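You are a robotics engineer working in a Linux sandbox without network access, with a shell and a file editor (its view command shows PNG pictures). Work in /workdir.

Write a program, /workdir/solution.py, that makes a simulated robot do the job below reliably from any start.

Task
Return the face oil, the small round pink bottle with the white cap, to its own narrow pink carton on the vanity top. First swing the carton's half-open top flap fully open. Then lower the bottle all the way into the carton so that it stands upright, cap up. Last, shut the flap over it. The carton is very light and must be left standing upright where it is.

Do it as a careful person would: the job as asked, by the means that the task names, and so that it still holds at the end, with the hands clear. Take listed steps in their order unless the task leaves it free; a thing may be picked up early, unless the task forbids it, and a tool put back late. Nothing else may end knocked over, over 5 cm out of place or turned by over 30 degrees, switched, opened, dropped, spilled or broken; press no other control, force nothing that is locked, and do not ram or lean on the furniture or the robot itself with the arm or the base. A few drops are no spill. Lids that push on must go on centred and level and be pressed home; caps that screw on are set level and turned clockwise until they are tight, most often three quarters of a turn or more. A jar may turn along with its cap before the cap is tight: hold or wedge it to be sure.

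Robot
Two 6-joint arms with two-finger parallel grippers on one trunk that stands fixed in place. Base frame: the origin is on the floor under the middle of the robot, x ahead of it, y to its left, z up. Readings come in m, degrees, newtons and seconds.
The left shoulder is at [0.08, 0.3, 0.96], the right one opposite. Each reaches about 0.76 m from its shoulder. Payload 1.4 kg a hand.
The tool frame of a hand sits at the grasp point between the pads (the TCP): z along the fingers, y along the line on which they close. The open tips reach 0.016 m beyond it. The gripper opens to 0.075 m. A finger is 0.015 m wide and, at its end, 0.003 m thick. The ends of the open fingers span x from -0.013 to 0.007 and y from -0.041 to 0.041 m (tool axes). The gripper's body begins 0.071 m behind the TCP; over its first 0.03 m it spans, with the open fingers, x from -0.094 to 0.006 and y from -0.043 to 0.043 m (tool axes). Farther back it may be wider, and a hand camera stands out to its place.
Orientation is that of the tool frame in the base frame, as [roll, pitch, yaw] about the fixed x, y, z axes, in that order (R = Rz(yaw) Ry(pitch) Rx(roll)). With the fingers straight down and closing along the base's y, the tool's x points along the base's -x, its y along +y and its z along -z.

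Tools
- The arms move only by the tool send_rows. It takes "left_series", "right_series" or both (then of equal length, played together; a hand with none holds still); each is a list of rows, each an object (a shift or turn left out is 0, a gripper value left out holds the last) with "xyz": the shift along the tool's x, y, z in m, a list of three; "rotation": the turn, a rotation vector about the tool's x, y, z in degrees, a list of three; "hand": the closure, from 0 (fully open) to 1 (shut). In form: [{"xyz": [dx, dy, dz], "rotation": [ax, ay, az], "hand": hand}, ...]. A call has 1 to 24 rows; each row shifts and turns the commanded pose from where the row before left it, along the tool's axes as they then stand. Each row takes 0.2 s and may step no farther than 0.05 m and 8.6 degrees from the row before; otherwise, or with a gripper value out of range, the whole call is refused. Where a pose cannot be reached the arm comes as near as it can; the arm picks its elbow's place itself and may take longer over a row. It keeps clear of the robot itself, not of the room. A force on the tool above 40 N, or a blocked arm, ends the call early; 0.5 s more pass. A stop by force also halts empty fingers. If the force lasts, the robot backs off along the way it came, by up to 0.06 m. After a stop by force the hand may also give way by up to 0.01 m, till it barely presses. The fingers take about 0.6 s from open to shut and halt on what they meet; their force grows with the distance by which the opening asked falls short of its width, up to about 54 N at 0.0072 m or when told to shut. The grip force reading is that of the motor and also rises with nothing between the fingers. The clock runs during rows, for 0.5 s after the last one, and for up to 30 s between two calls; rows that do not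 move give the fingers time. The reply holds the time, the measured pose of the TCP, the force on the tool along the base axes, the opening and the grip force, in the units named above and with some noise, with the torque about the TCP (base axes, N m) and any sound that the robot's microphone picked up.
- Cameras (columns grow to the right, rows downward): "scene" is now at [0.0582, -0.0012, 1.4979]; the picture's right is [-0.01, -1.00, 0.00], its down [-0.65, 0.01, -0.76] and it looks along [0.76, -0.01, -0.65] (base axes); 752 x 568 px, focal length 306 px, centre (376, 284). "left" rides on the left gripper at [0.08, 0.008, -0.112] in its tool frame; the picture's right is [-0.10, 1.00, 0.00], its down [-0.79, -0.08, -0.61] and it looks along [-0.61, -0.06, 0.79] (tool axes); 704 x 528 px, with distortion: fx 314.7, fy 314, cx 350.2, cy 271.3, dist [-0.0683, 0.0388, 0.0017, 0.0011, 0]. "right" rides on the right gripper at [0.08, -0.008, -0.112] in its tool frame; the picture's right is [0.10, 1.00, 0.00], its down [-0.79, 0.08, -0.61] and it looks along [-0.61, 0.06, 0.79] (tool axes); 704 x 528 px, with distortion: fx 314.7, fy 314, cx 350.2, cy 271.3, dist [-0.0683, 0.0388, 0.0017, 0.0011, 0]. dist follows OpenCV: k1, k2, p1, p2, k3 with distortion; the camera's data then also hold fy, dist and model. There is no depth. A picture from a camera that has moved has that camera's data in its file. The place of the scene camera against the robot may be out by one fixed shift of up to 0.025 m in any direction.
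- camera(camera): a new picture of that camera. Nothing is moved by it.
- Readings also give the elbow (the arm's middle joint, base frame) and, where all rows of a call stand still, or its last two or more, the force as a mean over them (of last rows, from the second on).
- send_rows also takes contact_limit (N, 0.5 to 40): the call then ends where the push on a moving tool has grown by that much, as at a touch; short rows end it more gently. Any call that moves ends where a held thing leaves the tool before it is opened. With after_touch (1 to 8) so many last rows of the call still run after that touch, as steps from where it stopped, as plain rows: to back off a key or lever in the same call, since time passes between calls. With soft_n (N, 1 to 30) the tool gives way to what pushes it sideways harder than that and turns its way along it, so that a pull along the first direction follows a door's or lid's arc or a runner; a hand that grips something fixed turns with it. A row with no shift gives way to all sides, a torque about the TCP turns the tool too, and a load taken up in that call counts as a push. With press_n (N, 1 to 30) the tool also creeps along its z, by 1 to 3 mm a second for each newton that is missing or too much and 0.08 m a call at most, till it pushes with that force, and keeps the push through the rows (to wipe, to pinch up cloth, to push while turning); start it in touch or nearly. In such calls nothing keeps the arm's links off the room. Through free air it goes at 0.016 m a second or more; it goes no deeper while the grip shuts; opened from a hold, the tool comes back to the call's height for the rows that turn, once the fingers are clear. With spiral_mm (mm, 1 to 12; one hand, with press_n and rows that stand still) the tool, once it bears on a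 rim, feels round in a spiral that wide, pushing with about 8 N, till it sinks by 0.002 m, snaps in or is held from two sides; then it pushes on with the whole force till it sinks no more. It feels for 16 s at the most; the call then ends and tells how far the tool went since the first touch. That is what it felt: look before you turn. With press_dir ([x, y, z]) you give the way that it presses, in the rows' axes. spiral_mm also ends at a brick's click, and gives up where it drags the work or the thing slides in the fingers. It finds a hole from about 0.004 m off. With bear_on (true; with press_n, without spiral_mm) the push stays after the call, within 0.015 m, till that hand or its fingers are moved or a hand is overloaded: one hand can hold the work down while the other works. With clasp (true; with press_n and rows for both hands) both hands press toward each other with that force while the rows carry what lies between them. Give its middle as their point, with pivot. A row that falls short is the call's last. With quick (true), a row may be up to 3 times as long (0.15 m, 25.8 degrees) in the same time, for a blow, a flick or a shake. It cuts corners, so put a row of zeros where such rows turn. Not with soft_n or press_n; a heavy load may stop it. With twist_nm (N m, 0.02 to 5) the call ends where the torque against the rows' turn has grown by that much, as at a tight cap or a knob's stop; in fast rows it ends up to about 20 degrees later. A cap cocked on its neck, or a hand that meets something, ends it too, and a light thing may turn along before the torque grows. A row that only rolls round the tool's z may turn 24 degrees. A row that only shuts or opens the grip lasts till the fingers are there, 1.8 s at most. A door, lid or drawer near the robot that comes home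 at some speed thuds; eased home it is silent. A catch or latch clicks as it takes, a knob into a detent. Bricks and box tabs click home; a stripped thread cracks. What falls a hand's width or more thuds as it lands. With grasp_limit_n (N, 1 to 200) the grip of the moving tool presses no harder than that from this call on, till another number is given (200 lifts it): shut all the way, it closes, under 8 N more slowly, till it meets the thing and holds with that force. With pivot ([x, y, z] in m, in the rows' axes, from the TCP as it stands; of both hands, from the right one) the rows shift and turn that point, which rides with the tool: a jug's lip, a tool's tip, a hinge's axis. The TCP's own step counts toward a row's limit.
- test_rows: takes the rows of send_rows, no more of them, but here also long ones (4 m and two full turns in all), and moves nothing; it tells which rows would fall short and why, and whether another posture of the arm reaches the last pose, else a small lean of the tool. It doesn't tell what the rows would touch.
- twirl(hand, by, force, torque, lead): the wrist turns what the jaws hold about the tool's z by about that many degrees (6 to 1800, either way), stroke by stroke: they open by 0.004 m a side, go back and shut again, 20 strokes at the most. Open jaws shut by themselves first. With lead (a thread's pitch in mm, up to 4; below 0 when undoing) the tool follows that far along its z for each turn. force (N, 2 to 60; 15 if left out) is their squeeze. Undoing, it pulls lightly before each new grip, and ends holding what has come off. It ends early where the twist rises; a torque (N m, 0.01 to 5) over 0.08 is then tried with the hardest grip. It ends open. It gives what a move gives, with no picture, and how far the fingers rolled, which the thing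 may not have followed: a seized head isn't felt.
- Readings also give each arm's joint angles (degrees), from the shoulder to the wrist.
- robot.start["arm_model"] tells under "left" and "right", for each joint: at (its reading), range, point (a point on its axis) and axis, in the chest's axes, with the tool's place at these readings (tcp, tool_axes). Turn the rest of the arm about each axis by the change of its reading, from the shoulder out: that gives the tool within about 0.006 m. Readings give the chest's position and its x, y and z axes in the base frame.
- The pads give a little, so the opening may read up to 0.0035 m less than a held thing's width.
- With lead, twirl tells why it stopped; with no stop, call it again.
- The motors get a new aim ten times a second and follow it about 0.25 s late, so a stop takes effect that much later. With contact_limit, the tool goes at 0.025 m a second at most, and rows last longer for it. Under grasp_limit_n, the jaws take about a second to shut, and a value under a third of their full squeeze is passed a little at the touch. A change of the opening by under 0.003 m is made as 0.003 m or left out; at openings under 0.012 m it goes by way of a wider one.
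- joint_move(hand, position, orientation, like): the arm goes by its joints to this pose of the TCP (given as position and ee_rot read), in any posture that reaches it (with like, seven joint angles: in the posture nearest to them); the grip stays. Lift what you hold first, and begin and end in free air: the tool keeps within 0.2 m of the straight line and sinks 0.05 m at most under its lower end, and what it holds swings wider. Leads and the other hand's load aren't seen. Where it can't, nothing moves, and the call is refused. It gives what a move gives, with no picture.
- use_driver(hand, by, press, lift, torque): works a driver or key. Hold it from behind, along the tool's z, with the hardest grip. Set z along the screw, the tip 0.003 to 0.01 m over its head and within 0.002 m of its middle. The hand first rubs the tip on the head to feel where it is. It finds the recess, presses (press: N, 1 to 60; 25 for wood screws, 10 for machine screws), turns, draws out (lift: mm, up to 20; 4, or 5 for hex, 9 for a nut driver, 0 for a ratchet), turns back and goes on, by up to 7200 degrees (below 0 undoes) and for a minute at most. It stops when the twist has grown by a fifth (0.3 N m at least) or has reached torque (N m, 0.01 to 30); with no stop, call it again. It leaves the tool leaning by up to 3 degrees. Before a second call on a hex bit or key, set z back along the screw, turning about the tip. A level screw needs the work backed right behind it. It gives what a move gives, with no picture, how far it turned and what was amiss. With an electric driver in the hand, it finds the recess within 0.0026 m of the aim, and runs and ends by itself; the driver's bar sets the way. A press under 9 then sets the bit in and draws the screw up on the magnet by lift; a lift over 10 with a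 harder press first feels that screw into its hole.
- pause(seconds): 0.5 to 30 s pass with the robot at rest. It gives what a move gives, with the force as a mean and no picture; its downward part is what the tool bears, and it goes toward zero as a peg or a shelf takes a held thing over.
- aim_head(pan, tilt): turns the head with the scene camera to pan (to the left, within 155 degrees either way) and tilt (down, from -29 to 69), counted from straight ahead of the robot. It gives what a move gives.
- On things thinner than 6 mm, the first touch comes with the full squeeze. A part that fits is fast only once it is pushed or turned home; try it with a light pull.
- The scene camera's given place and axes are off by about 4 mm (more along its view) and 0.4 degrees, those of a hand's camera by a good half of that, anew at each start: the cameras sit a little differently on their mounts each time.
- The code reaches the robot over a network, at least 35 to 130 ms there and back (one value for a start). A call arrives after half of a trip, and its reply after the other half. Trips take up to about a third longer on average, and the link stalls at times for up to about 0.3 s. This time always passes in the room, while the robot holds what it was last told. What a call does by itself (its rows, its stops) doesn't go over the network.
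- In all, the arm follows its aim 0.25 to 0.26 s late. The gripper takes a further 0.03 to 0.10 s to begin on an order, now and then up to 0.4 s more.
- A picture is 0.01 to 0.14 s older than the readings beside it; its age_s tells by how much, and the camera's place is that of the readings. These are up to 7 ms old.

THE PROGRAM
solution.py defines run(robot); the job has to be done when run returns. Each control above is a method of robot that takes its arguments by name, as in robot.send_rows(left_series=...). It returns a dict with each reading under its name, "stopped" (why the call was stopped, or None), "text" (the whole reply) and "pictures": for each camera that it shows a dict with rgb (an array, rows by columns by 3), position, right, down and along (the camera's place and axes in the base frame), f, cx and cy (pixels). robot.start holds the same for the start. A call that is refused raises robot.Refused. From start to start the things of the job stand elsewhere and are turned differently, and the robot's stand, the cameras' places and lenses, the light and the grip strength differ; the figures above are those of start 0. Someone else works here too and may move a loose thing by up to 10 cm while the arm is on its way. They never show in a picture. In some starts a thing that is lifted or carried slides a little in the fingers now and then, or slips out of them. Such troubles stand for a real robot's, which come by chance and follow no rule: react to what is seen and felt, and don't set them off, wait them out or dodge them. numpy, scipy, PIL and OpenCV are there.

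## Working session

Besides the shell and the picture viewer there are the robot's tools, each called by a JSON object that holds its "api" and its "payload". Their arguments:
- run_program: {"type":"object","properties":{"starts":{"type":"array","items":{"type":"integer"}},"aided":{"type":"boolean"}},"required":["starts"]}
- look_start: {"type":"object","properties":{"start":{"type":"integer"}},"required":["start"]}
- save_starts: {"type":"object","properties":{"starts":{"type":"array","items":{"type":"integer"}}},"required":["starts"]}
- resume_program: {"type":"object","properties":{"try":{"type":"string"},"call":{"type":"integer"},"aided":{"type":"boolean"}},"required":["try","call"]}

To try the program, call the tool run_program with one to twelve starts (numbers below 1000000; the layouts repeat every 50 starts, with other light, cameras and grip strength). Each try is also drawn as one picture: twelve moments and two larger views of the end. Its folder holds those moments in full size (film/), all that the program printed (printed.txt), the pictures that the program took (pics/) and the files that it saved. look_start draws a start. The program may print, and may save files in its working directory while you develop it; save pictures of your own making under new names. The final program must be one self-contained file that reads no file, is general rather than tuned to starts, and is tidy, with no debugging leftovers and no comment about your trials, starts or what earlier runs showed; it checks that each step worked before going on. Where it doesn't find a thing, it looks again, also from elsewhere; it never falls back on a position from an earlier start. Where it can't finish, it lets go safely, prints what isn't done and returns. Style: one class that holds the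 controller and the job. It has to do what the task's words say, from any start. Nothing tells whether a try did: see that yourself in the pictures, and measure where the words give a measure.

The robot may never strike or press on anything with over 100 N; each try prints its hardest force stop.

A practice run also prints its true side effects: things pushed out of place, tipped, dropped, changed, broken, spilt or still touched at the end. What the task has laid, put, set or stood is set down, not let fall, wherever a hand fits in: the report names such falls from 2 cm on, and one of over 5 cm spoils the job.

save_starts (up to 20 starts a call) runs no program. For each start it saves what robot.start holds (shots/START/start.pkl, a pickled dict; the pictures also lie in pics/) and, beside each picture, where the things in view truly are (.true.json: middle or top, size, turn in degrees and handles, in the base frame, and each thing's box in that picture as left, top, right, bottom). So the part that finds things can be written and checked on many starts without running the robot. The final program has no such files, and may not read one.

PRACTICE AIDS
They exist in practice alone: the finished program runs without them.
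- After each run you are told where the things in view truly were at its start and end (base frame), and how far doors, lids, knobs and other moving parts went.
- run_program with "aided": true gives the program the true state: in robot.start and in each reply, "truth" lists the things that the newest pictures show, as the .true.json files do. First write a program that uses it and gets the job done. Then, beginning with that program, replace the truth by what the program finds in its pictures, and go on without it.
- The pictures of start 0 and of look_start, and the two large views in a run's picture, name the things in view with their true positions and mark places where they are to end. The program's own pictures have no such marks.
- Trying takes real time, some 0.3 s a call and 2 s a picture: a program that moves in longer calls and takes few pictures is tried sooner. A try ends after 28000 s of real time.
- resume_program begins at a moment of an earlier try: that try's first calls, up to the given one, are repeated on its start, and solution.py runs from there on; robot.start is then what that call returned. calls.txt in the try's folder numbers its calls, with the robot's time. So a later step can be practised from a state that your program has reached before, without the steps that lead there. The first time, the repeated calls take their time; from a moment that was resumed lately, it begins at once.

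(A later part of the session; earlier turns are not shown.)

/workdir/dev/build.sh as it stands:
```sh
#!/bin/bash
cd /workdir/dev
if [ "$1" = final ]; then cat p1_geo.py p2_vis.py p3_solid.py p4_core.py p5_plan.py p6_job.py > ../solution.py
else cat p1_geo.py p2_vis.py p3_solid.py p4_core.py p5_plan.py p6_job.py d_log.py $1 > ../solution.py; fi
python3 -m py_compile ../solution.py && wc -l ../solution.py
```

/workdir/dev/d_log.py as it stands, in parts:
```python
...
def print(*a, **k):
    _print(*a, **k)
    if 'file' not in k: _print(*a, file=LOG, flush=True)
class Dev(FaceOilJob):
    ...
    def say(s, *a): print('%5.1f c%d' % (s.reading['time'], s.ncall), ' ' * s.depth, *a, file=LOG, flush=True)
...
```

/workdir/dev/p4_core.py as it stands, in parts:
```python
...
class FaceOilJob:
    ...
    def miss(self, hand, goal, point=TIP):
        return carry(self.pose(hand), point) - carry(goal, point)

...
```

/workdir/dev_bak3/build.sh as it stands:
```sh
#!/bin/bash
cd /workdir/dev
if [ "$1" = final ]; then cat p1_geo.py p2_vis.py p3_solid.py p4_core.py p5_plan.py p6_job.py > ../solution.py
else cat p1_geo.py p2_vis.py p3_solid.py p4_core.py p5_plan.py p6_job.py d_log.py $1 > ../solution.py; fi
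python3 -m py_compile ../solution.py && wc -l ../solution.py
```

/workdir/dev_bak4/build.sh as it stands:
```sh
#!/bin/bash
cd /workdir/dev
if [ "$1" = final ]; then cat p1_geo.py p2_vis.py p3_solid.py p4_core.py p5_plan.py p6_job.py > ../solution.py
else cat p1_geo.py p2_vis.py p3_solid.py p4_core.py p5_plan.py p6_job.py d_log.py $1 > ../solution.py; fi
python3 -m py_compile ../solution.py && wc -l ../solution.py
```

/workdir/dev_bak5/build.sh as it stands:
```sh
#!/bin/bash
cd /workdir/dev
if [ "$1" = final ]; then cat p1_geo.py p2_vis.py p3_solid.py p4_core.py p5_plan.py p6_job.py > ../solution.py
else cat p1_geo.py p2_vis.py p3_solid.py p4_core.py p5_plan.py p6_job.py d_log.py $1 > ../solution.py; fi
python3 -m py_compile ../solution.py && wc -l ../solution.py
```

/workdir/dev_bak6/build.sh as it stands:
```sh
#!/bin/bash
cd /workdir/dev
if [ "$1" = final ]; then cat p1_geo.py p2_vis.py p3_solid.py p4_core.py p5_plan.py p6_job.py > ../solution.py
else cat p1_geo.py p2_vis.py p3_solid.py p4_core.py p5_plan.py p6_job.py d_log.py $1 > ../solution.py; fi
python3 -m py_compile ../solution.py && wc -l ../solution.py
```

{"api": "run_program", "payload": {"starts": [222,230,232,238,244,228], "aided": true}}

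```text
start 222: the program ran to its end; ended at 406 s after 199 calls; force stops 0; side effects: none; picture: runs/035_start222/film.png
truly, at the start (base frame, m): face oil box flap middle [0.554, -0.044, 1.009], turned to 45.0 degrees (shut 0.0, open 160.0); face oil bottle middle [0.502, 0.151, 0.922], turned 55.0 degrees; oil box top [0.557, -0.046, 0.882], turned 62.0 degrees; face oil cap middle [0.502, 0.151, 0.971], turned 55.0 degrees; mirror cord middle [0.491, -0.417, 0.887]; mirror light knob middle [0.559, -0.315, 0.918], turned to 0.0 degrees (shut 0.0, open 90.0); makeup mirror middle [0.588, -0.358, 1.03], turned -146.0 degrees; tissue box middle [0.516, -0.53, 0.936], turned -90.0 degrees; right vanity drawer middle [0.622, -0.333, 0.752], slid to 0.0 (shut 0.0, open 0.36); face oil box middle [0.557, -0.046, 0.936], turned 62.0 degrees; mirror plug middle [0.642, -0.451, 0.888], turned -108.0 degrees; cat toy pack middle [0.606, -0.538, 0.964], turned -98.0 degrees; catnip tube middle [0.65, -0.503, 0.938], turned -120.0 degrees; makeup mirror head middle [0.588, -0.358, 1.173], turned to 37.0 degrees (shut -20.0, open 200.0); rose mist bottle middle [0.714, -0.342, 0.933], turned -125.0 degrees; paper towel roll middle [0.685, -0.2, 1.021], turned 110.0 degrees
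truly, at the end (base frame, m): face oil box flap middle [0.562, -0.046, 0.991], turned to -0.0 degrees (shut 0.0, open 160.0); oil box top [0.559, -0.045, 0.882], turned 62.0 degrees; mirror cord middle [0.491, -0.417, 0.887]; mirror light knob middle [0.559, -0.315, 0.918], turned to 0.0 degrees (shut 0.0, open 90.0); makeup mirror head middle [0.588, -0.358, 1.173], turned to 37.0 degrees (shut -20.0, open 200.0); makeup mirror middle [0.588, -0.358, 1.03], turned -146.0 degrees; night light middle [0.429, -0.582, 1.218], turned 180.0 degrees; tissue box middle [0.516, -0.53, 0.936], turned -90.0 degrees; face oil box middle [0.559, -0.045, 0.936], turned 62.0 degrees; paper towel roll middle [0.685, -0.2, 1.021], turned 110.0 degrees
truly, parts that move: face oil box flap turns from 0 (shut) to 160 (open) degrees: 45 at the start, -0 to 160 on the way, -0 at the end; mirror light knob turns from 0 (shut) to 90 (open) degrees: 0 at the start, 0 to 0 on the way, 0 at the end; right vanity drawer slides from 0 (shut) to 360 (open) mm: 0 at the start, 0 to 0 on the way, 0 at the end; makeup mirror head turns from -20 (shut) to 200 (open) degrees: 37 at the start, 37 to 37 on the way, 37 at the end; night light switch slides from 0 (shut) to 10 (open) mm: 0 at the start, 0 to 0 on the way, 0 at the end; pink lotion spray button slides from 0 (shut) to 5 (open) mm: -0 at the start, -0 to -0 on the way, -0 at the end; black body mist spray button slides from 0 (shut) to 5 (open) mm: -0 at the start, -0 to -0 on the way, -0 at the end; hair mist spray button slides from 0 (shut) to 5 (open) mm: -0 at the start, -0 to -0 on the way, -0 at the end
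Done.

start 230: the program ran to its end; ended at 339 s after 176 calls; force stops 0; side effects: none; picture: runs/035_start230/film.png
truly, at the start (base frame, m): face oil box flap middle [0.503, -0.107, 1.009], turned to 45.0 degrees (shut 0.0, open 160.0); face oil bottle middle [0.516, -0.014, 0.922], turned 166.0 degrees; oil box top [0.506, -0.109, 0.882], turned 54.0 degrees; mirror cord middle [0.441, -0.467, 0.887]; makeup mirror middle [0.538, -0.408, 1.03], turned -146.0 degrees; face oil box middle [0.506, -0.109, 0.936], turned 54.0 degrees; right vanity drawer middle [0.572, -0.383, 0.752], slid to 0.0 (shut 0.0, open 0.36); tissue box middle [0.466, -0.58, 0.936], turned -90.0 degrees; mirror plug middle [0.592, -0.501, 0.888], turned -108.0 degrees; paper towel roll middle [0.635, -0.25, 1.021], turned 110.0 degrees; face oil cap middle [0.516, -0.014, 0.971], turned 166.0 degrees; rose mist bottle middle [0.664, -0.392, 0.933], turned -125.0 degrees; cat toy pack middle [0.556, -0.588, 0.964], turned -98.0 degrees; makeup mirror head middle [0.538, -0.408, 1.173], turned to 37.0 degrees (shut -20.0, open 200.0); rose mist cap middle [0.664, -0.392, 0.992], turned -125.0 degrees; catnip tube middle [0.6, -0.553, 0.938], turned -120.0 degrees
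truly, at the end (base frame, m): face oil box flap middle [0.508, -0.111, 0.991], turned to -0.0 degrees (shut 0.0, open 160.0); oil box top [0.506, -0.109, 0.882], turned 53.0 degrees; mirror light knob middle [0.509, -0.365, 0.918], turned to 0.0 degrees (shut 0.0, open 90.0); makeup mirror head middle [0.538, -0.408, 1.173], turned to 37.0 degrees (shut -20.0, open 200.0); mirror cord middle [0.441, -0.467, 0.887]; face oil box middle [0.506, -0.109, 0.936], turned 53.0 degrees; makeup mirror middle [0.538, -0.408, 1.03], turned -146.0 degrees; paper towel roll middle [0.635, -0.25, 1.021], turned 110.0 degrees; tissue box middle [0.466, -0.58, 0.936], turned -90.0 degrees; night light middle [0.379, -0.632, 1.218], turned 180.0 degrees; rose mist cap middle [0.664, -0.392, 0.992], turned -125.0 degrees; mirror plug middle [0.592, -0.501, 0.888], turned -108.0 degrees; pink lotion spray button middle [0.688, -0.164, 1.006], slid to -0.0 (shut 0.0, open 0.005); rose mist bottle middle [0.664, -0.392, 0.933], turned -125.0 degrees; catnip cap middle [0.6, -0.553, 0.994], turned -120.0 degrees; pink lotion cap middle [0.688, -0.164, 0.998], turned -96.0 degrees
truly, parts that move: face oil box flap turns from 0 (shut) to 160 (open) degrees: 45 at the start, -0 to 160 on the way, -0 at the end; right vanity drawer slides from 0 (shut) to 360 (open) mm: 0 at the start, 0 to 0 on the way, 0 at the end; makeup mirror head turns from -20 (shut) to 200 (open) degrees: 37 at the start, 37 to 37 on the way, 37 at the end; night light switch slides from 0 (shut) to 10 (open) mm: 0 at the start, 0 to 0 on the way, 0 at the end; mirror light knob turns from 0 (shut) to 90 (open) degrees: 0 at the start, 0 to 0 on the way, 0 at the end; pink lotion spray button slides from 0 (shut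) to 5 (open) mm: -0 at the start, -0 to -0 on the way, -0 at the end; black body mist spray button slides from 0 (shut) to 5 (open) mm: -0 at the start, -0 to -0 on the way, -0 at the end; eye wash box flap turns from 0 (shut) to 160 (open) degrees: -0 at the start, -0 to -0 on the way, -0 at the end
Done.

start 232: the program ran to its end; ended at 310 s after 167 calls; force stops 0; side effects: none; picture: runs/035_start232/film.png
truly, at the start (base frame, m): face oil box flap middle [0.483, -0.038, 1.009], turned to 45.0 degrees (shut 0.0, open 160.0); face oil bottle middle [0.464, 0.106, 0.922], turned -31.0 degrees; oil box top [0.487, -0.038, 0.882], turned 95.0 degrees; mirror cord middle [0.441, -0.467, 0.887]; makeup mirror middle [0.538, -0.408, 1.03], turned -146.0 degrees; face oil cap middle [0.464, 0.106, 0.971], turned -31.0 degrees; right vanity drawer middle [0.572, -0.383, 0.752], slid to 0.0 (shut 0.0, open 0.36); face oil box middle [0.487, -0.038, 0.936], turned 95.0 degrees; tissue box middle [0.466, -0.58, 0.936], turned -90.0 degrees; mirror plug middle [0.592, -0.501, 0.888], turned -108.0 degrees; paper towel roll middle [0.635, -0.25, 1.021], turned 110.0 degrees; rose mist bottle middle [0.664, -0.392, 0.933], turned -125.0 degrees; cat toy pack middle [0.556, -0.588, 0.964], turned -98.0 degrees; makeup mirror head middle [0.538, -0.408, 1.173], turned to 37.0 degrees (shut -20.0, open 200.0); rose mist cap middle [0.664, -0.392, 0.992], turned -125.0 degrees; catnip tube middle [0.6, -0.553, 0.938], turned -120.0 degrees
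truly, at the end (base frame, m): face oil box flap middle [0.49, -0.038, 0.991], turned to -0.0 degrees (shut 0.0, open 160.0); oil box top [0.487, -0.038, 0.882], turned 95.0 degrees; mirror light knob middle [0.509, -0.365, 0.918], turned to 0.0 degrees (shut 0.0, open 90.0); makeup mirror head middle [0.538, -0.408, 1.173], turned to 37.0 degrees (shut -20.0, open 200.0); mirror cord middle [0.441, -0.467, 0.887]; makeup mirror middle [0.538, -0.408, 1.03], turned -146.0 degrees; face oil box middle [0.487, -0.038, 0.936], turned 95.0 degrees; paper towel roll middle [0.635, -0.25, 1.021], turned 110.0 degrees; tissue box middle [0.466, -0.58, 0.936], turned -90.0 degrees; night light middle [0.379, -0.632, 1.218], turned 180.0 degrees; rose mist cap middle [0.664, -0.392, 0.992], turned -125.0 degrees; pink lotion spray button middle [0.688, -0.164, 1.006], slid to -0.0 (shut 0.0, open 0.005); pink lotion cap middle [0.688, -0.164, 0.998], turned -96.0 degrees; rose mist bottle middle [0.664, -0.392, 0.933], turned -125.0 degrees; mirror plug middle [0.592, -0.501, 0.888], turned -108.0 degrees; catnip cap middle [0.6, -0.553, 0.994], turned -120.0 degrees
truly, parts that move: face oil box flap turns from 0 (shut) to 160 (open) degrees: 45 at the start, -0 to 160 on the way, -0 at the end; right vanity drawer slides from 0 (shut) to 360 (open) mm: 0 at the start, 0 to 0 on the way, 0 at the end; makeup mirror head turns from -20 (shut) to 200 (open) degrees: 37 at the start, 37 to 37 on the way, 37 at the end; pink lotion spray button slides from 0 (shut) to 5 (open) mm: -0 at the start, -0 to -0 on the way, -0 at the end; eye wash box flap turns from 0 (shut) to 160 (open) degrees: -0 at the start, -0 to -0 on the way, -0 at the end; black body mist spray button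 slides from 0 (shut) to 5 (open) mm: -0 at the start, -0 to -0 on the way, -0 at the end; mirror light knob turns from 0 (shut) to 90 (open) degrees: 0 at the start, 0 to 0 on the way, 0 at the end; night light switch slides from 0 (shut) to 10 (open) mm: 0 at the start, 0 to 0 on the way, 0 at the end
Done.

start 238: the program ran to its end; ended at 318 s after 166 calls; force stops 0; side effects: none; picture: runs/035_start238/film.png
truly, at the start (base frame, m): face oil box flap middle [0.494, 0.05, 1.009], turned to 45.0 degrees (shut 0.0, open 160.0); face oil bottle middle [0.467, 0.117, 0.922], turned -8.0 degrees; oil box top [0.498, 0.051, 0.882], turned 108.0 degrees; mirror cord middle [0.441, -0.417, 0.887]; mirror light knob middle [0.509, -0.315, 0.918], turned to 0.0 degrees (shut 0.0, open 90.0); makeup mirror middle [0.538, -0.358, 1.03], turned -146.0 degrees; face oil cap middle [0.467, 0.117, 0.971], turned -8.0 degrees; tissue box middle [0.466, -0.53, 0.936], turned -90.0 degrees; right vanity drawer middle [0.572, -0.333, 0.752], slid to 0.0 (shut 0.0, open 0.36); face oil box middle [0.498, 0.051, 0.936], turned 108.0 degrees; mirror plug middle [0.592, -0.451, 0.888], turned -108.0 degrees; cat toy pack middle [0.556, -0.538, 0.964], turned -98.0 degrees; catnip tube middle [0.6, -0.503, 0.938], turned -120.0 degrees; rose mist bottle middle [0.664, -0.342, 0.933], turned -125.0 degrees; paper towel roll middle [0.635, -0.2, 1.021], turned 110.0 degrees; makeup mirror head middle [0.538, -0.358, 1.173], turned to 37.0 degrees (shut -20.0, open 200.0)
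truly, at the end (base frame, m): face oil box flap middle [0.501, 0.052, 0.991], turned to -0.0 degrees (shut 0.0, open 160.0); oil box top [0.498, 0.051, 0.882], turned 109.0 degrees; mirror light knob middle [0.509, -0.315, 0.918], turned to 0.0 degrees (shut 0.0, open 90.0); makeup mirror head middle [0.538, -0.358, 1.173], turned to 37.0 degrees (shut -20.0, open 200.0); mirror cord middle [0.441, -0.417, 0.887]; makeup mirror middle [0.538, -0.358, 1.03], turned -146.0 degrees; night light switch middle [0.384, -0.561, 1.178], slid to 0.0 (shut 0.0, open 0.01); tissue box middle [0.466, -0.53, 0.936], turned -90.0 degrees; night light middle [0.379, -0.582, 1.218], turned 180.0 degrees; face oil box middle [0.498, 0.051, 0.936], turned 109.0 degrees; paper towel roll middle [0.635, -0.2, 1.021], turned 110.0 degrees; rose mist cap middle [0.664, -0.342, 0.992], turned -125.0 degrees; catnip cap middle [0.6, -0.503, 0.994], turned -120.0 degrees; mirror plug middle [0.592, -0.451, 0.888], turned -108.0 degrees; rose mist bottle middle [0.664, -0.342, 0.933], turned -125.0 degrees; cat toy pack middle [0.556, -0.538, 0.964], turned -98.0 degrees
truly, parts that move: face oil box flap turns from 0 (shut) to 160 (open) degrees: 45 at the start, -0 to 160 on the way, -0 at the end; mirror light knob turns from 0 (shut) to 90 (open) degrees: 0 at the start, 0 to 0 on the way, 0 at the end; right vanity drawer slides from 0 (shut) to 360 (open) mm: 0 at the start, 0 to 0 on the way, 0 at the end; makeup mirror head turns from -20 (shut) to 200 (open) degrees: 37 at the start, 37 to 37 on the way, 37 at the end; pink lotion spray button slides from 0 (shut) to 5 (open) mm: -0 at the start, -0 to -0 on the way, -0 at the end; black body mist spray button slides from 0 (shut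) to 5 (open) mm: -0 at the start, -0 to -0 on the way, -0 at the end; night light switch slides from 0 (shut) to 10 (open) mm: 0 at the start, 0 to 0 on the way, 0 at the end; hair mist spray button slides from 0 (shut) to 5 (open) mm: -0 at the start, -0 to -0 on the way, -0 at the end
Done.

start 244: the program ran to its end; ended at 350 s after 170 calls; force stops 0; side effects: none; picture: runs/035_start244/film.png
truly, at the start (base frame, m): face oil box flap middle [0.568, -0.077, 1.009], turned to 45.0 degrees (shut 0.0, open 160.0); face oil bottle middle [0.559, 0.079, 0.922], turned -155.0 degrees; oil box top [0.572, -0.077, 0.882], turned 90.0 degrees; mirror light knob middle [0.509, -0.415, 0.918], turned to 0.0 degrees (shut 0.0, open 90.0); mirror cord middle [0.441, -0.517, 0.887]; makeup mirror middle [0.538, -0.458, 1.03], turned -146.0 degrees; right vanity drawer middle [0.572, -0.433, 0.752], slid to 0.0 (shut 0.0, open 0.36); face oil cap middle [0.559, 0.079, 0.971], turned -155.0 degrees; face oil box middle [0.572, -0.077, 0.936], turned 90.0 degrees; paper towel roll middle [0.635, -0.3, 1.021], turned 110.0 degrees; mirror plug middle [0.592, -0.551, 0.888], turned -108.0 degrees; rose mist bottle middle [0.664, -0.442, 0.933], turned -125.0 degrees; pink lotion bottle middle [0.688, -0.214, 0.937], turned -96.0 degrees; rose mist cap middle [0.664, -0.442, 0.992], turned -125.0 degrees; makeup mirror head middle [0.538, -0.458, 1.173], turned to 37.0 degrees (shut -20.0, open 200.0); pink lotion cap middle [0.688, -0.214, 0.998], turned -96.0 degrees
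truly, at the end (base frame, m): face oil box flap middle [0.575, -0.077, 0.991], turned to -0.0 degrees (shut 0.0, open 160.0); oil box top [0.572, -0.077, 0.882], turned 91.0 degrees; mirror light knob middle [0.509, -0.415, 0.918], turned to 0.0 degrees (shut 0.0, open 90.0); makeup mirror head middle [0.538, -0.458, 1.173], turned to 37.0 degrees (shut -20.0, open 200.0); mirror cord middle [0.441, -0.517, 0.887]; makeup mirror middle [0.538, -0.458, 1.03], turned -146.0 degrees; paper towel roll middle [0.635, -0.3, 1.021], turned 110.0 degrees; face oil box middle [0.572, -0.077, 0.936], turned 91.0 degrees; pink lotion spray button middle [0.688, -0.214, 1.006], slid to -0.0 (shut 0.0, open 0.005); pink lotion cap middle [0.688, -0.214, 0.998], turned -96.0 degrees; tissue box middle [0.466, -0.63, 0.936], turned -90.0 degrees; rose mist cap middle [0.664, -0.442, 0.992], turned -125.0 degrees; night light middle [0.379, -0.682, 1.218], turned 180.0 degrees; pink lotion bottle middle [0.688, -0.214, 0.937], turned -96.0 degrees
truly, parts that move: face oil box flap turns from 0 (shut) to 160 (open) degrees: 45 at the start, -0 to 160 on the way, -0 at the end; mirror light knob turns from 0 (shut) to 90 (open) degrees: 0 at the start, 0 to 0 on the way, 0 at the end; right vanity drawer slides from 0 (shut) to 360 (open) mm: 0 at the start, 0 to 0 on the way, 0 at the end; makeup mirror head turns from -20 (shut) to 200 (open) degrees: 37 at the start, 37 to 37 on the way, 37 at the end; pink lotion spray button slides from 0 (shut) to 5 (open) mm: -0 at the start, -0 to -0 on the way, -0 at the end; black body mist spray button slides from 0 (shut) to 5 (open) mm: -0 at the start, -0 to -0 on the way, -0 at the end; hair mist spray button slides from 0 (shut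) to 5 (open) mm: -0 at the start, -0 to -0 on the way, -0 at the end; cold tap lever turns from 0 (shut) to 75 (open) degrees: 0 at the start, 0 to 0 on the way, 0 at the end
Done.

start 228: the program ran to its end; ended at 326 s after 168 calls; force stops 0; side effects: none; picture: runs/035_start228/film.png
truly, at the start (base frame, m): face oil box flap middle [0.593, -0.004, 1.009], turned to 45.0 degrees (shut 0.0, open 160.0); face oil bottle middle [0.454, 0.051, 0.922], turned -59.0 degrees; oil box top [0.597, -0.006, 0.882], turned 66.0 degrees; mirror cord middle [0.391, -0.417, 0.887]; makeup mirror middle [0.488, -0.358, 1.03], turned -146.0 degrees; right vanity drawer middle [0.522, -0.333, 0.752], slid to 0.0 (shut 0.0, open 0.36); face oil cap middle [0.454, 0.051, 0.971], turned -59.0 degrees; tissue box middle [0.416, -0.53, 0.936], turned -90.0 degrees; mirror plug middle [0.542, -0.451, 0.888], turned -108.0 degrees; paper towel roll middle [0.585, -0.2, 1.021], turned 110.0 degrees; rose mist bottle middle [0.614, -0.342, 0.933], turned -125.0 degrees; rose mist cap middle [0.614, -0.342, 0.992], turned -125.0 degrees; cat toy pack middle [0.506, -0.538, 0.964], turned -98.0 degrees; makeup mirror head middle [0.488, -0.358, 1.173], turned to 37.0 degrees (shut -20.0, open 200.0); catnip tube middle [0.55, -0.503, 0.938], turned -120.0 degrees; eye wash box middle [0.656, -0.308, 0.936], turned -95.0 degrees
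truly, at the end (base frame, m): face oil box flap middle [0.6, -0.007, 0.991], turned to -0.0 degrees (shut 0.0, open 160.0); oil box top [0.597, -0.006, 0.882], turned 66.0 degrees; makeup mirror head middle [0.488, -0.358, 1.173], turned to 37.0 degrees (shut -20.0, open 200.0); mirror light knob middle [0.459, -0.315, 0.918], turned to 0.0 degrees (shut 0.0, open 90.0); mirror cord middle [0.391, -0.417, 0.887]; makeup mirror middle [0.488, -0.358, 1.03], turned -146.0 degrees; tissue box middle [0.416, -0.53, 0.936], turned -90.0 degrees; paper towel roll middle [0.585, -0.2, 1.021], turned 110.0 degrees; rose mist cap middle [0.614, -0.342, 0.992], turned -125.0 degrees; catnip cap middle [0.55, -0.503, 0.994], turned -120.0 degrees; mirror plug middle [0.542, -0.451, 0.888], turned -108.0 degrees; rose mist bottle middle [0.614, -0.342, 0.933], turned -125.0 degrees; catnip tube middle [0.55, -0.503, 0.938], turned -120.0 degrees; cat toy pack middle [0.506, -0.538, 0.964], turned -98.0 degrees; eye wash box flap middle [0.653, -0.308, 0.991], turned to -0.0 degrees (shut 0.0, open 160.0); pink lotion spray button middle [0.638, -0.114, 1.006], slid to -0.0 (shut 0.0, open 0.005)
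truly, parts that move: face oil box flap turns from 0 (shut) to 160 (open) degrees: 45 at the start, -0 to 160 on the way, -0 at the end; right vanity drawer slides from 0 (shut) to 360 (open) mm: 0 at the start, 0 to 0 on the way, 0 at the end; makeup mirror head turns from -20 (shut) to 200 (open) degrees: 37 at the start, 37 to 37 on the way, 37 at the end; eye wash box flap turns from 0 (shut) to 160 (open) degrees: -0 at the start, -0 to -0 on the way, -0 at the end; pink lotion spray button slides from 0 (shut) to 5 (open) mm: -0 at the start, -0 to -0 on the way, -0 at the end; mirror light knob turns from 0 (shut) to 90 (open) degrees: 0 at the start, 0 to 0 on the way, 0 at the end; black body mist spray button slides from 0 (shut) to 5 (open) mm: -0 at the start, -0 to -0 on the way, -0 at the end; night light switch slides from 0 (shut) to 10 (open) mm: 0 at the start, 0 to 0 on the way, 0 at the end
Done.
```

```bash
cd /workdir/dev; cat > audit.py <<'EOF'
import sys,glob,pickle,numpy as np,re
for d in sorted(sum((glob.glob('/workdir/runs/'+a+'*') for a in sys.argv[1:]),[])):
    L=pickle.load(open(d+'/log.pkl','rb')); T=[e['truth'] for e in L if e['truth']]
    tilt=[t.get('face oil box',{}).get('tilt') or 0 for t in T]; k=int(np.argmax(tilt))
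    fl=[t['face oil box flap']['now'] for t in T if 'face oil box flap' in t]; up=int(np.argmax(fl))
    z=[(e['truth'].get('face oil bottle',{}).get('centre',[0,0,0])[2]) for e in L if e['carrier']]
    txt=open(d+'/say.txt').read()
    gl=re.findall(r'go \w+ \[.*?\] miss.*\n.*squeeze \w+ 0.0278',txt)
    zz=re.findall(r'go \w+ \[\S+ +\S+ +(\S+) *\] miss \[(.*?)\].*\n.*squeeze \w+ 0.0278',txt.replace('[ ','['))
    b=[t['face oil bottle']['centre'] for t in T if 'face oil bottle' in t][-1]; c=[t['oil box']['top'] for t in T if 'oil box' in t][-1]
    print(d.split('/')[-1],'maxtilt',tilt[k],'#%d'%L[k]['n'],'flap min before %.0f max %.1f end %.1f'%(min(fl[:up+1]),fl[up],fl[-1]),'bottle-box',np.round(np.array(b)-c,3),'false looks',len(re.findall(r'look#\d+ \w+ \w+ False',txt)),'sounds',len(re.findall('SOUND',txt)),'plans',re.findall(r'PLAN flap c(\S+)',txt),'park' if 'park_bottle' in txt else '',re.findall(r'cpu \d+',txt))
EOF
python3 audit.py 035; grep -h SOUND ../runs/035*/say.txt | head; grep -c . mock1.out; grep FAIL mock1.out
```

```text
035_start222 maxtilt 0 #1 flap min before 45 max 160.0 end -0.0 bottle-box [ 0.001 -0.001  0.042] false looks 0 sounds 1 plans ['4.8', '1.5', '1.4']  ['cpu 87']
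035_start228 maxtilt 1 #17 flap min before 45 max 160.0 end -0.0 bottle-box [-0.001  0.003  0.042] false looks 0 sounds 0 plans ['6.4', '6.4', '1.4']  ['cpu 113']
035_start230 maxtilt 0 #1 flap min before 45 max 160.0 end -0.0 bottle-box [-0.003  0.     0.042] false looks 0 sounds 1 plans ['4.1', '1.4']  ['cpu 70']
035_start232 maxtilt 0 #1 flap min before 45 max 160.0 end -0.0 bottle-box [0.    0.001 0.042] false looks 0 sounds 1 plans ['3.6', '1.4']  ['cpu 57']
035_start238 maxtilt 0 #1 flap min before 45 max 160.0 end -0.0 bottle-box [-0.001 -0.001  0.042] false looks 0 sounds 0 plans ['3.4', '1.4']  ['cpu 71']
035_start244 maxtilt 0 #1 flap min before 45 max 160.0 end -0.0 bottle-box [0.    0.    0.042] false looks 0 sounds 1 plans ['4.7', '1.4']  ['cpu 92']
369.0 c183    SOUND heard: thud
300.1 c159    SOUND heard: thud
277.9 c154    SOUND heard: thud
314.6 c154    SOUND heard: thud
47
```

```bash
cd /workdir/dev; grep -B7 -A4 SOUND ../runs/035_start232/say.txt ../runs/035_start244/say.txt -h | cut -c1-210; grep -c SOUND ../runs/03[0-2]*/say.txt | tr '\n' ' ' | sed 's/..\/runs\///g; s/\/say.txt//g'
```

```text
267.0 c144    look#64 right carton True car 0.97/172 fla 0.97/52 su 1.1 | flap 87.7 box [ 0.4913 -0.0412] -175.1 | T flap 87.8 box [0.487, -0.038] 185.0 tilt 0 bot [0.487, -0.037, 0.924] 0
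270.8 c146    look#65 left carton True car 0.93/165 fla 0.79/29 su 0.6 | flap 45.1 box [ 0.4912 -0.0414] -175.1 | T flap 44.7 box [0.487, -0.038] 185.0 tilt 0 bot [0.487, -0.037, 0.924] 0
270.8 c147    look#66 right carton True car 0.96/192 fla 0.97/31 su 1.1 | flap 44.8 box [ 0.4911 -0.0412] -175.2 | T flap 44.7 box [0.487, -0.038] 185.0 tilt 0 bot [0.487, -0.037, 0.924] 0
274.4 c149    look#67 left carton True car 0.92/159 fla 0.58/19 su 0.4 | flap 11.5 box [ 0.4914 -0.0412] -175.0 | T flap 13.1 box [0.487, -0.038] 185.0 tilt 0 bot [0.487, -0.037, 0.924] 0
274.4 c150    look#68 right carton True car 0.97/212 su 0.7 | flap 11.4 box [ 0.4913 -0.0411] -175.0 | T flap 13.1 box [0.487, -0.038] 185.0 tilt 0 bot [0.487, -0.037, 0.924] 0
277.9 c152    look#69 left carton True car 0.92/142 fla 0.70/5 su 0.6 | flap 1.1 box [ 0.4911 -0.0407] -174.9 | T flap 1.0 box [0.487, -0.038] 185.0 tilt 0 bot [0.487, -0.037, 0.924] 0
277.9 c153    look#70 right carton True car 0.95/200 fla 0.75/1 su 1.1 | flap 1.0 box [ 0.4911 -0.0406] -174.9 | T flap 0.9 box [0.487, -0.038] 185.0 tilt 0 bot [0.487, -0.037, 0.924] 0
277.9 c154    SOUND heard: thud
280.3 c154    go right [ 0.4873 -0.0408  0.9955] miss [1.  0.4 4.6] F [-0.3, -1.7, 1.5]
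282.1 c155    go right [ 0.4873 -0.0409  1.0035] miss [-0.1  0.3  0. ] F [0.5, -0.8, -3.8]
285.5 c156    go right [ 0.4872 -0.0406  1.0434] miss [ 0.1  1.4 -0.5] F [0.4, -0.5, -2.5]
285.5 c156   route right 1 [ 0.366 -0.107  1.051] (31 50 0) doubt 0.0042
--
303.7 c144    look#62 left carton True car 0.90/132 fla 0.79/46 su 0.8 | flap 129.7 box [ 0.5737 -0.0713] -178.7 | T flap 128.0 box [0.572, -0.077] 181.0 tilt 0 bot [0.572, -0.077, 0.924] 0
307.4 c146    look#63 right carton True car 0.94/146 fla 0.79/22 su 0.6 | flap 88.8 box [ 0.574 -0.071] -178.6 | T flap 88.6 box [0.572, -0.077] 181.0 tilt 0 bot [0.572, -0.077, 0.924] 0
307.4 c147    look#64 left carton True car 0.92/165 fla 0.84/53 su 2.0 | flap 87.7 box [ 0.5735 -0.0711] -178.7 | T flap 88.6 box [0.572, -0.077] 181.0 tilt 0 bot [0.572, -0.077, 0.924] 0
311.1 c149    look#65 right carton True car 0.95/145 fla 0.82/27 su 0.7 | flap 51.5 box [ 0.5736 -0.0709] -178.6 | T flap 51.1 box [0.572, -0.077] 181.0 tilt 0 bot [0.572, -0.077, 0.924] 0
311.1 c150    look#66 left carton True car 0.94/179 fla 0.89/36 su 1.4 | flap 50.8 box [ 0.5736 -0.0711] -178.5 | T flap 51.1 box [0.572, -0.077] 181.0 tilt 0 bot [0.572, -0.077, 0.924] 0
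314.6 c152    look#67 right carton True car 0.94/139 fla 0.73/21 su 0.7 | flap 15.7 box [ 0.5736 -0.071 ] -178.6 | T flap 16.3 box [0.572, -0.077] 181.0 tilt 0 bot [0.572, -0.077, 0.924] 0
314.6 c153    look#68 left carton True car 0.92/202 su 1.1 | flap 15.7 box [ 0.5734 -0.0712] -178.5 | T flap 16.3 box [0.572, -0.077] 181.0 tilt 0 bot [0.572, -0.077, 0.924] 0
314.6 c154    SOUND heard: thud
318.1 c155    look#69 right carton True car 0.94/124 fla 0.93/3 su 0.3 | flap 0.3 box [ 0.5735 -0.0711] -178.6 | T flap -0.0 box [0.572, -0.077] 181.0 tilt 0 bot [0.572, -0.077, 0.924] 0
318.1 c156    look#70 left carton True car 0.89/213 fla 0.99/1 su 1.2 | flap 0.3 box [ 0.5733 -0.0712] -178.5 | T flap -0.0 box [0.572, -0.077] 181.0 tilt 0 bot [0.572, -0.077, 0.924] 0
320.6 c157    go left [ 0.5698 -0.071   0.9957] miss [ 0.5 -1.3  5. ] F [1.1, -0.9, 2.3]
322.4 c158    go left [ 0.5698 -0.071   1.0037] miss [ 0.2 -0.6 -1.8] F [-3.8, 5.0, -2.1]
030_start109:1 030_start110:1 030_start111:1 030_start113:0 030_start114:1 030_start115:0 030_start116:1 030_start117:1 031_start113:1 031_start118:1 031_start121:1 031_start160:1 031_start161:1 031_start166:0 032_start127:0 032_start128:1 032_start140:1 032_start146:1 032_start147:1 032_start166:0 
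```

```bash
cd /workdir/dev; ./build.sh final; rm -rf ../dev_bak6; cp -r ../dev ../dev_bak6; md5sum ../solution.py
```

```text
1723 ../solution.py
22194cf3c11de7c1a6e47fedb46e6c0f  ../solution.py
```

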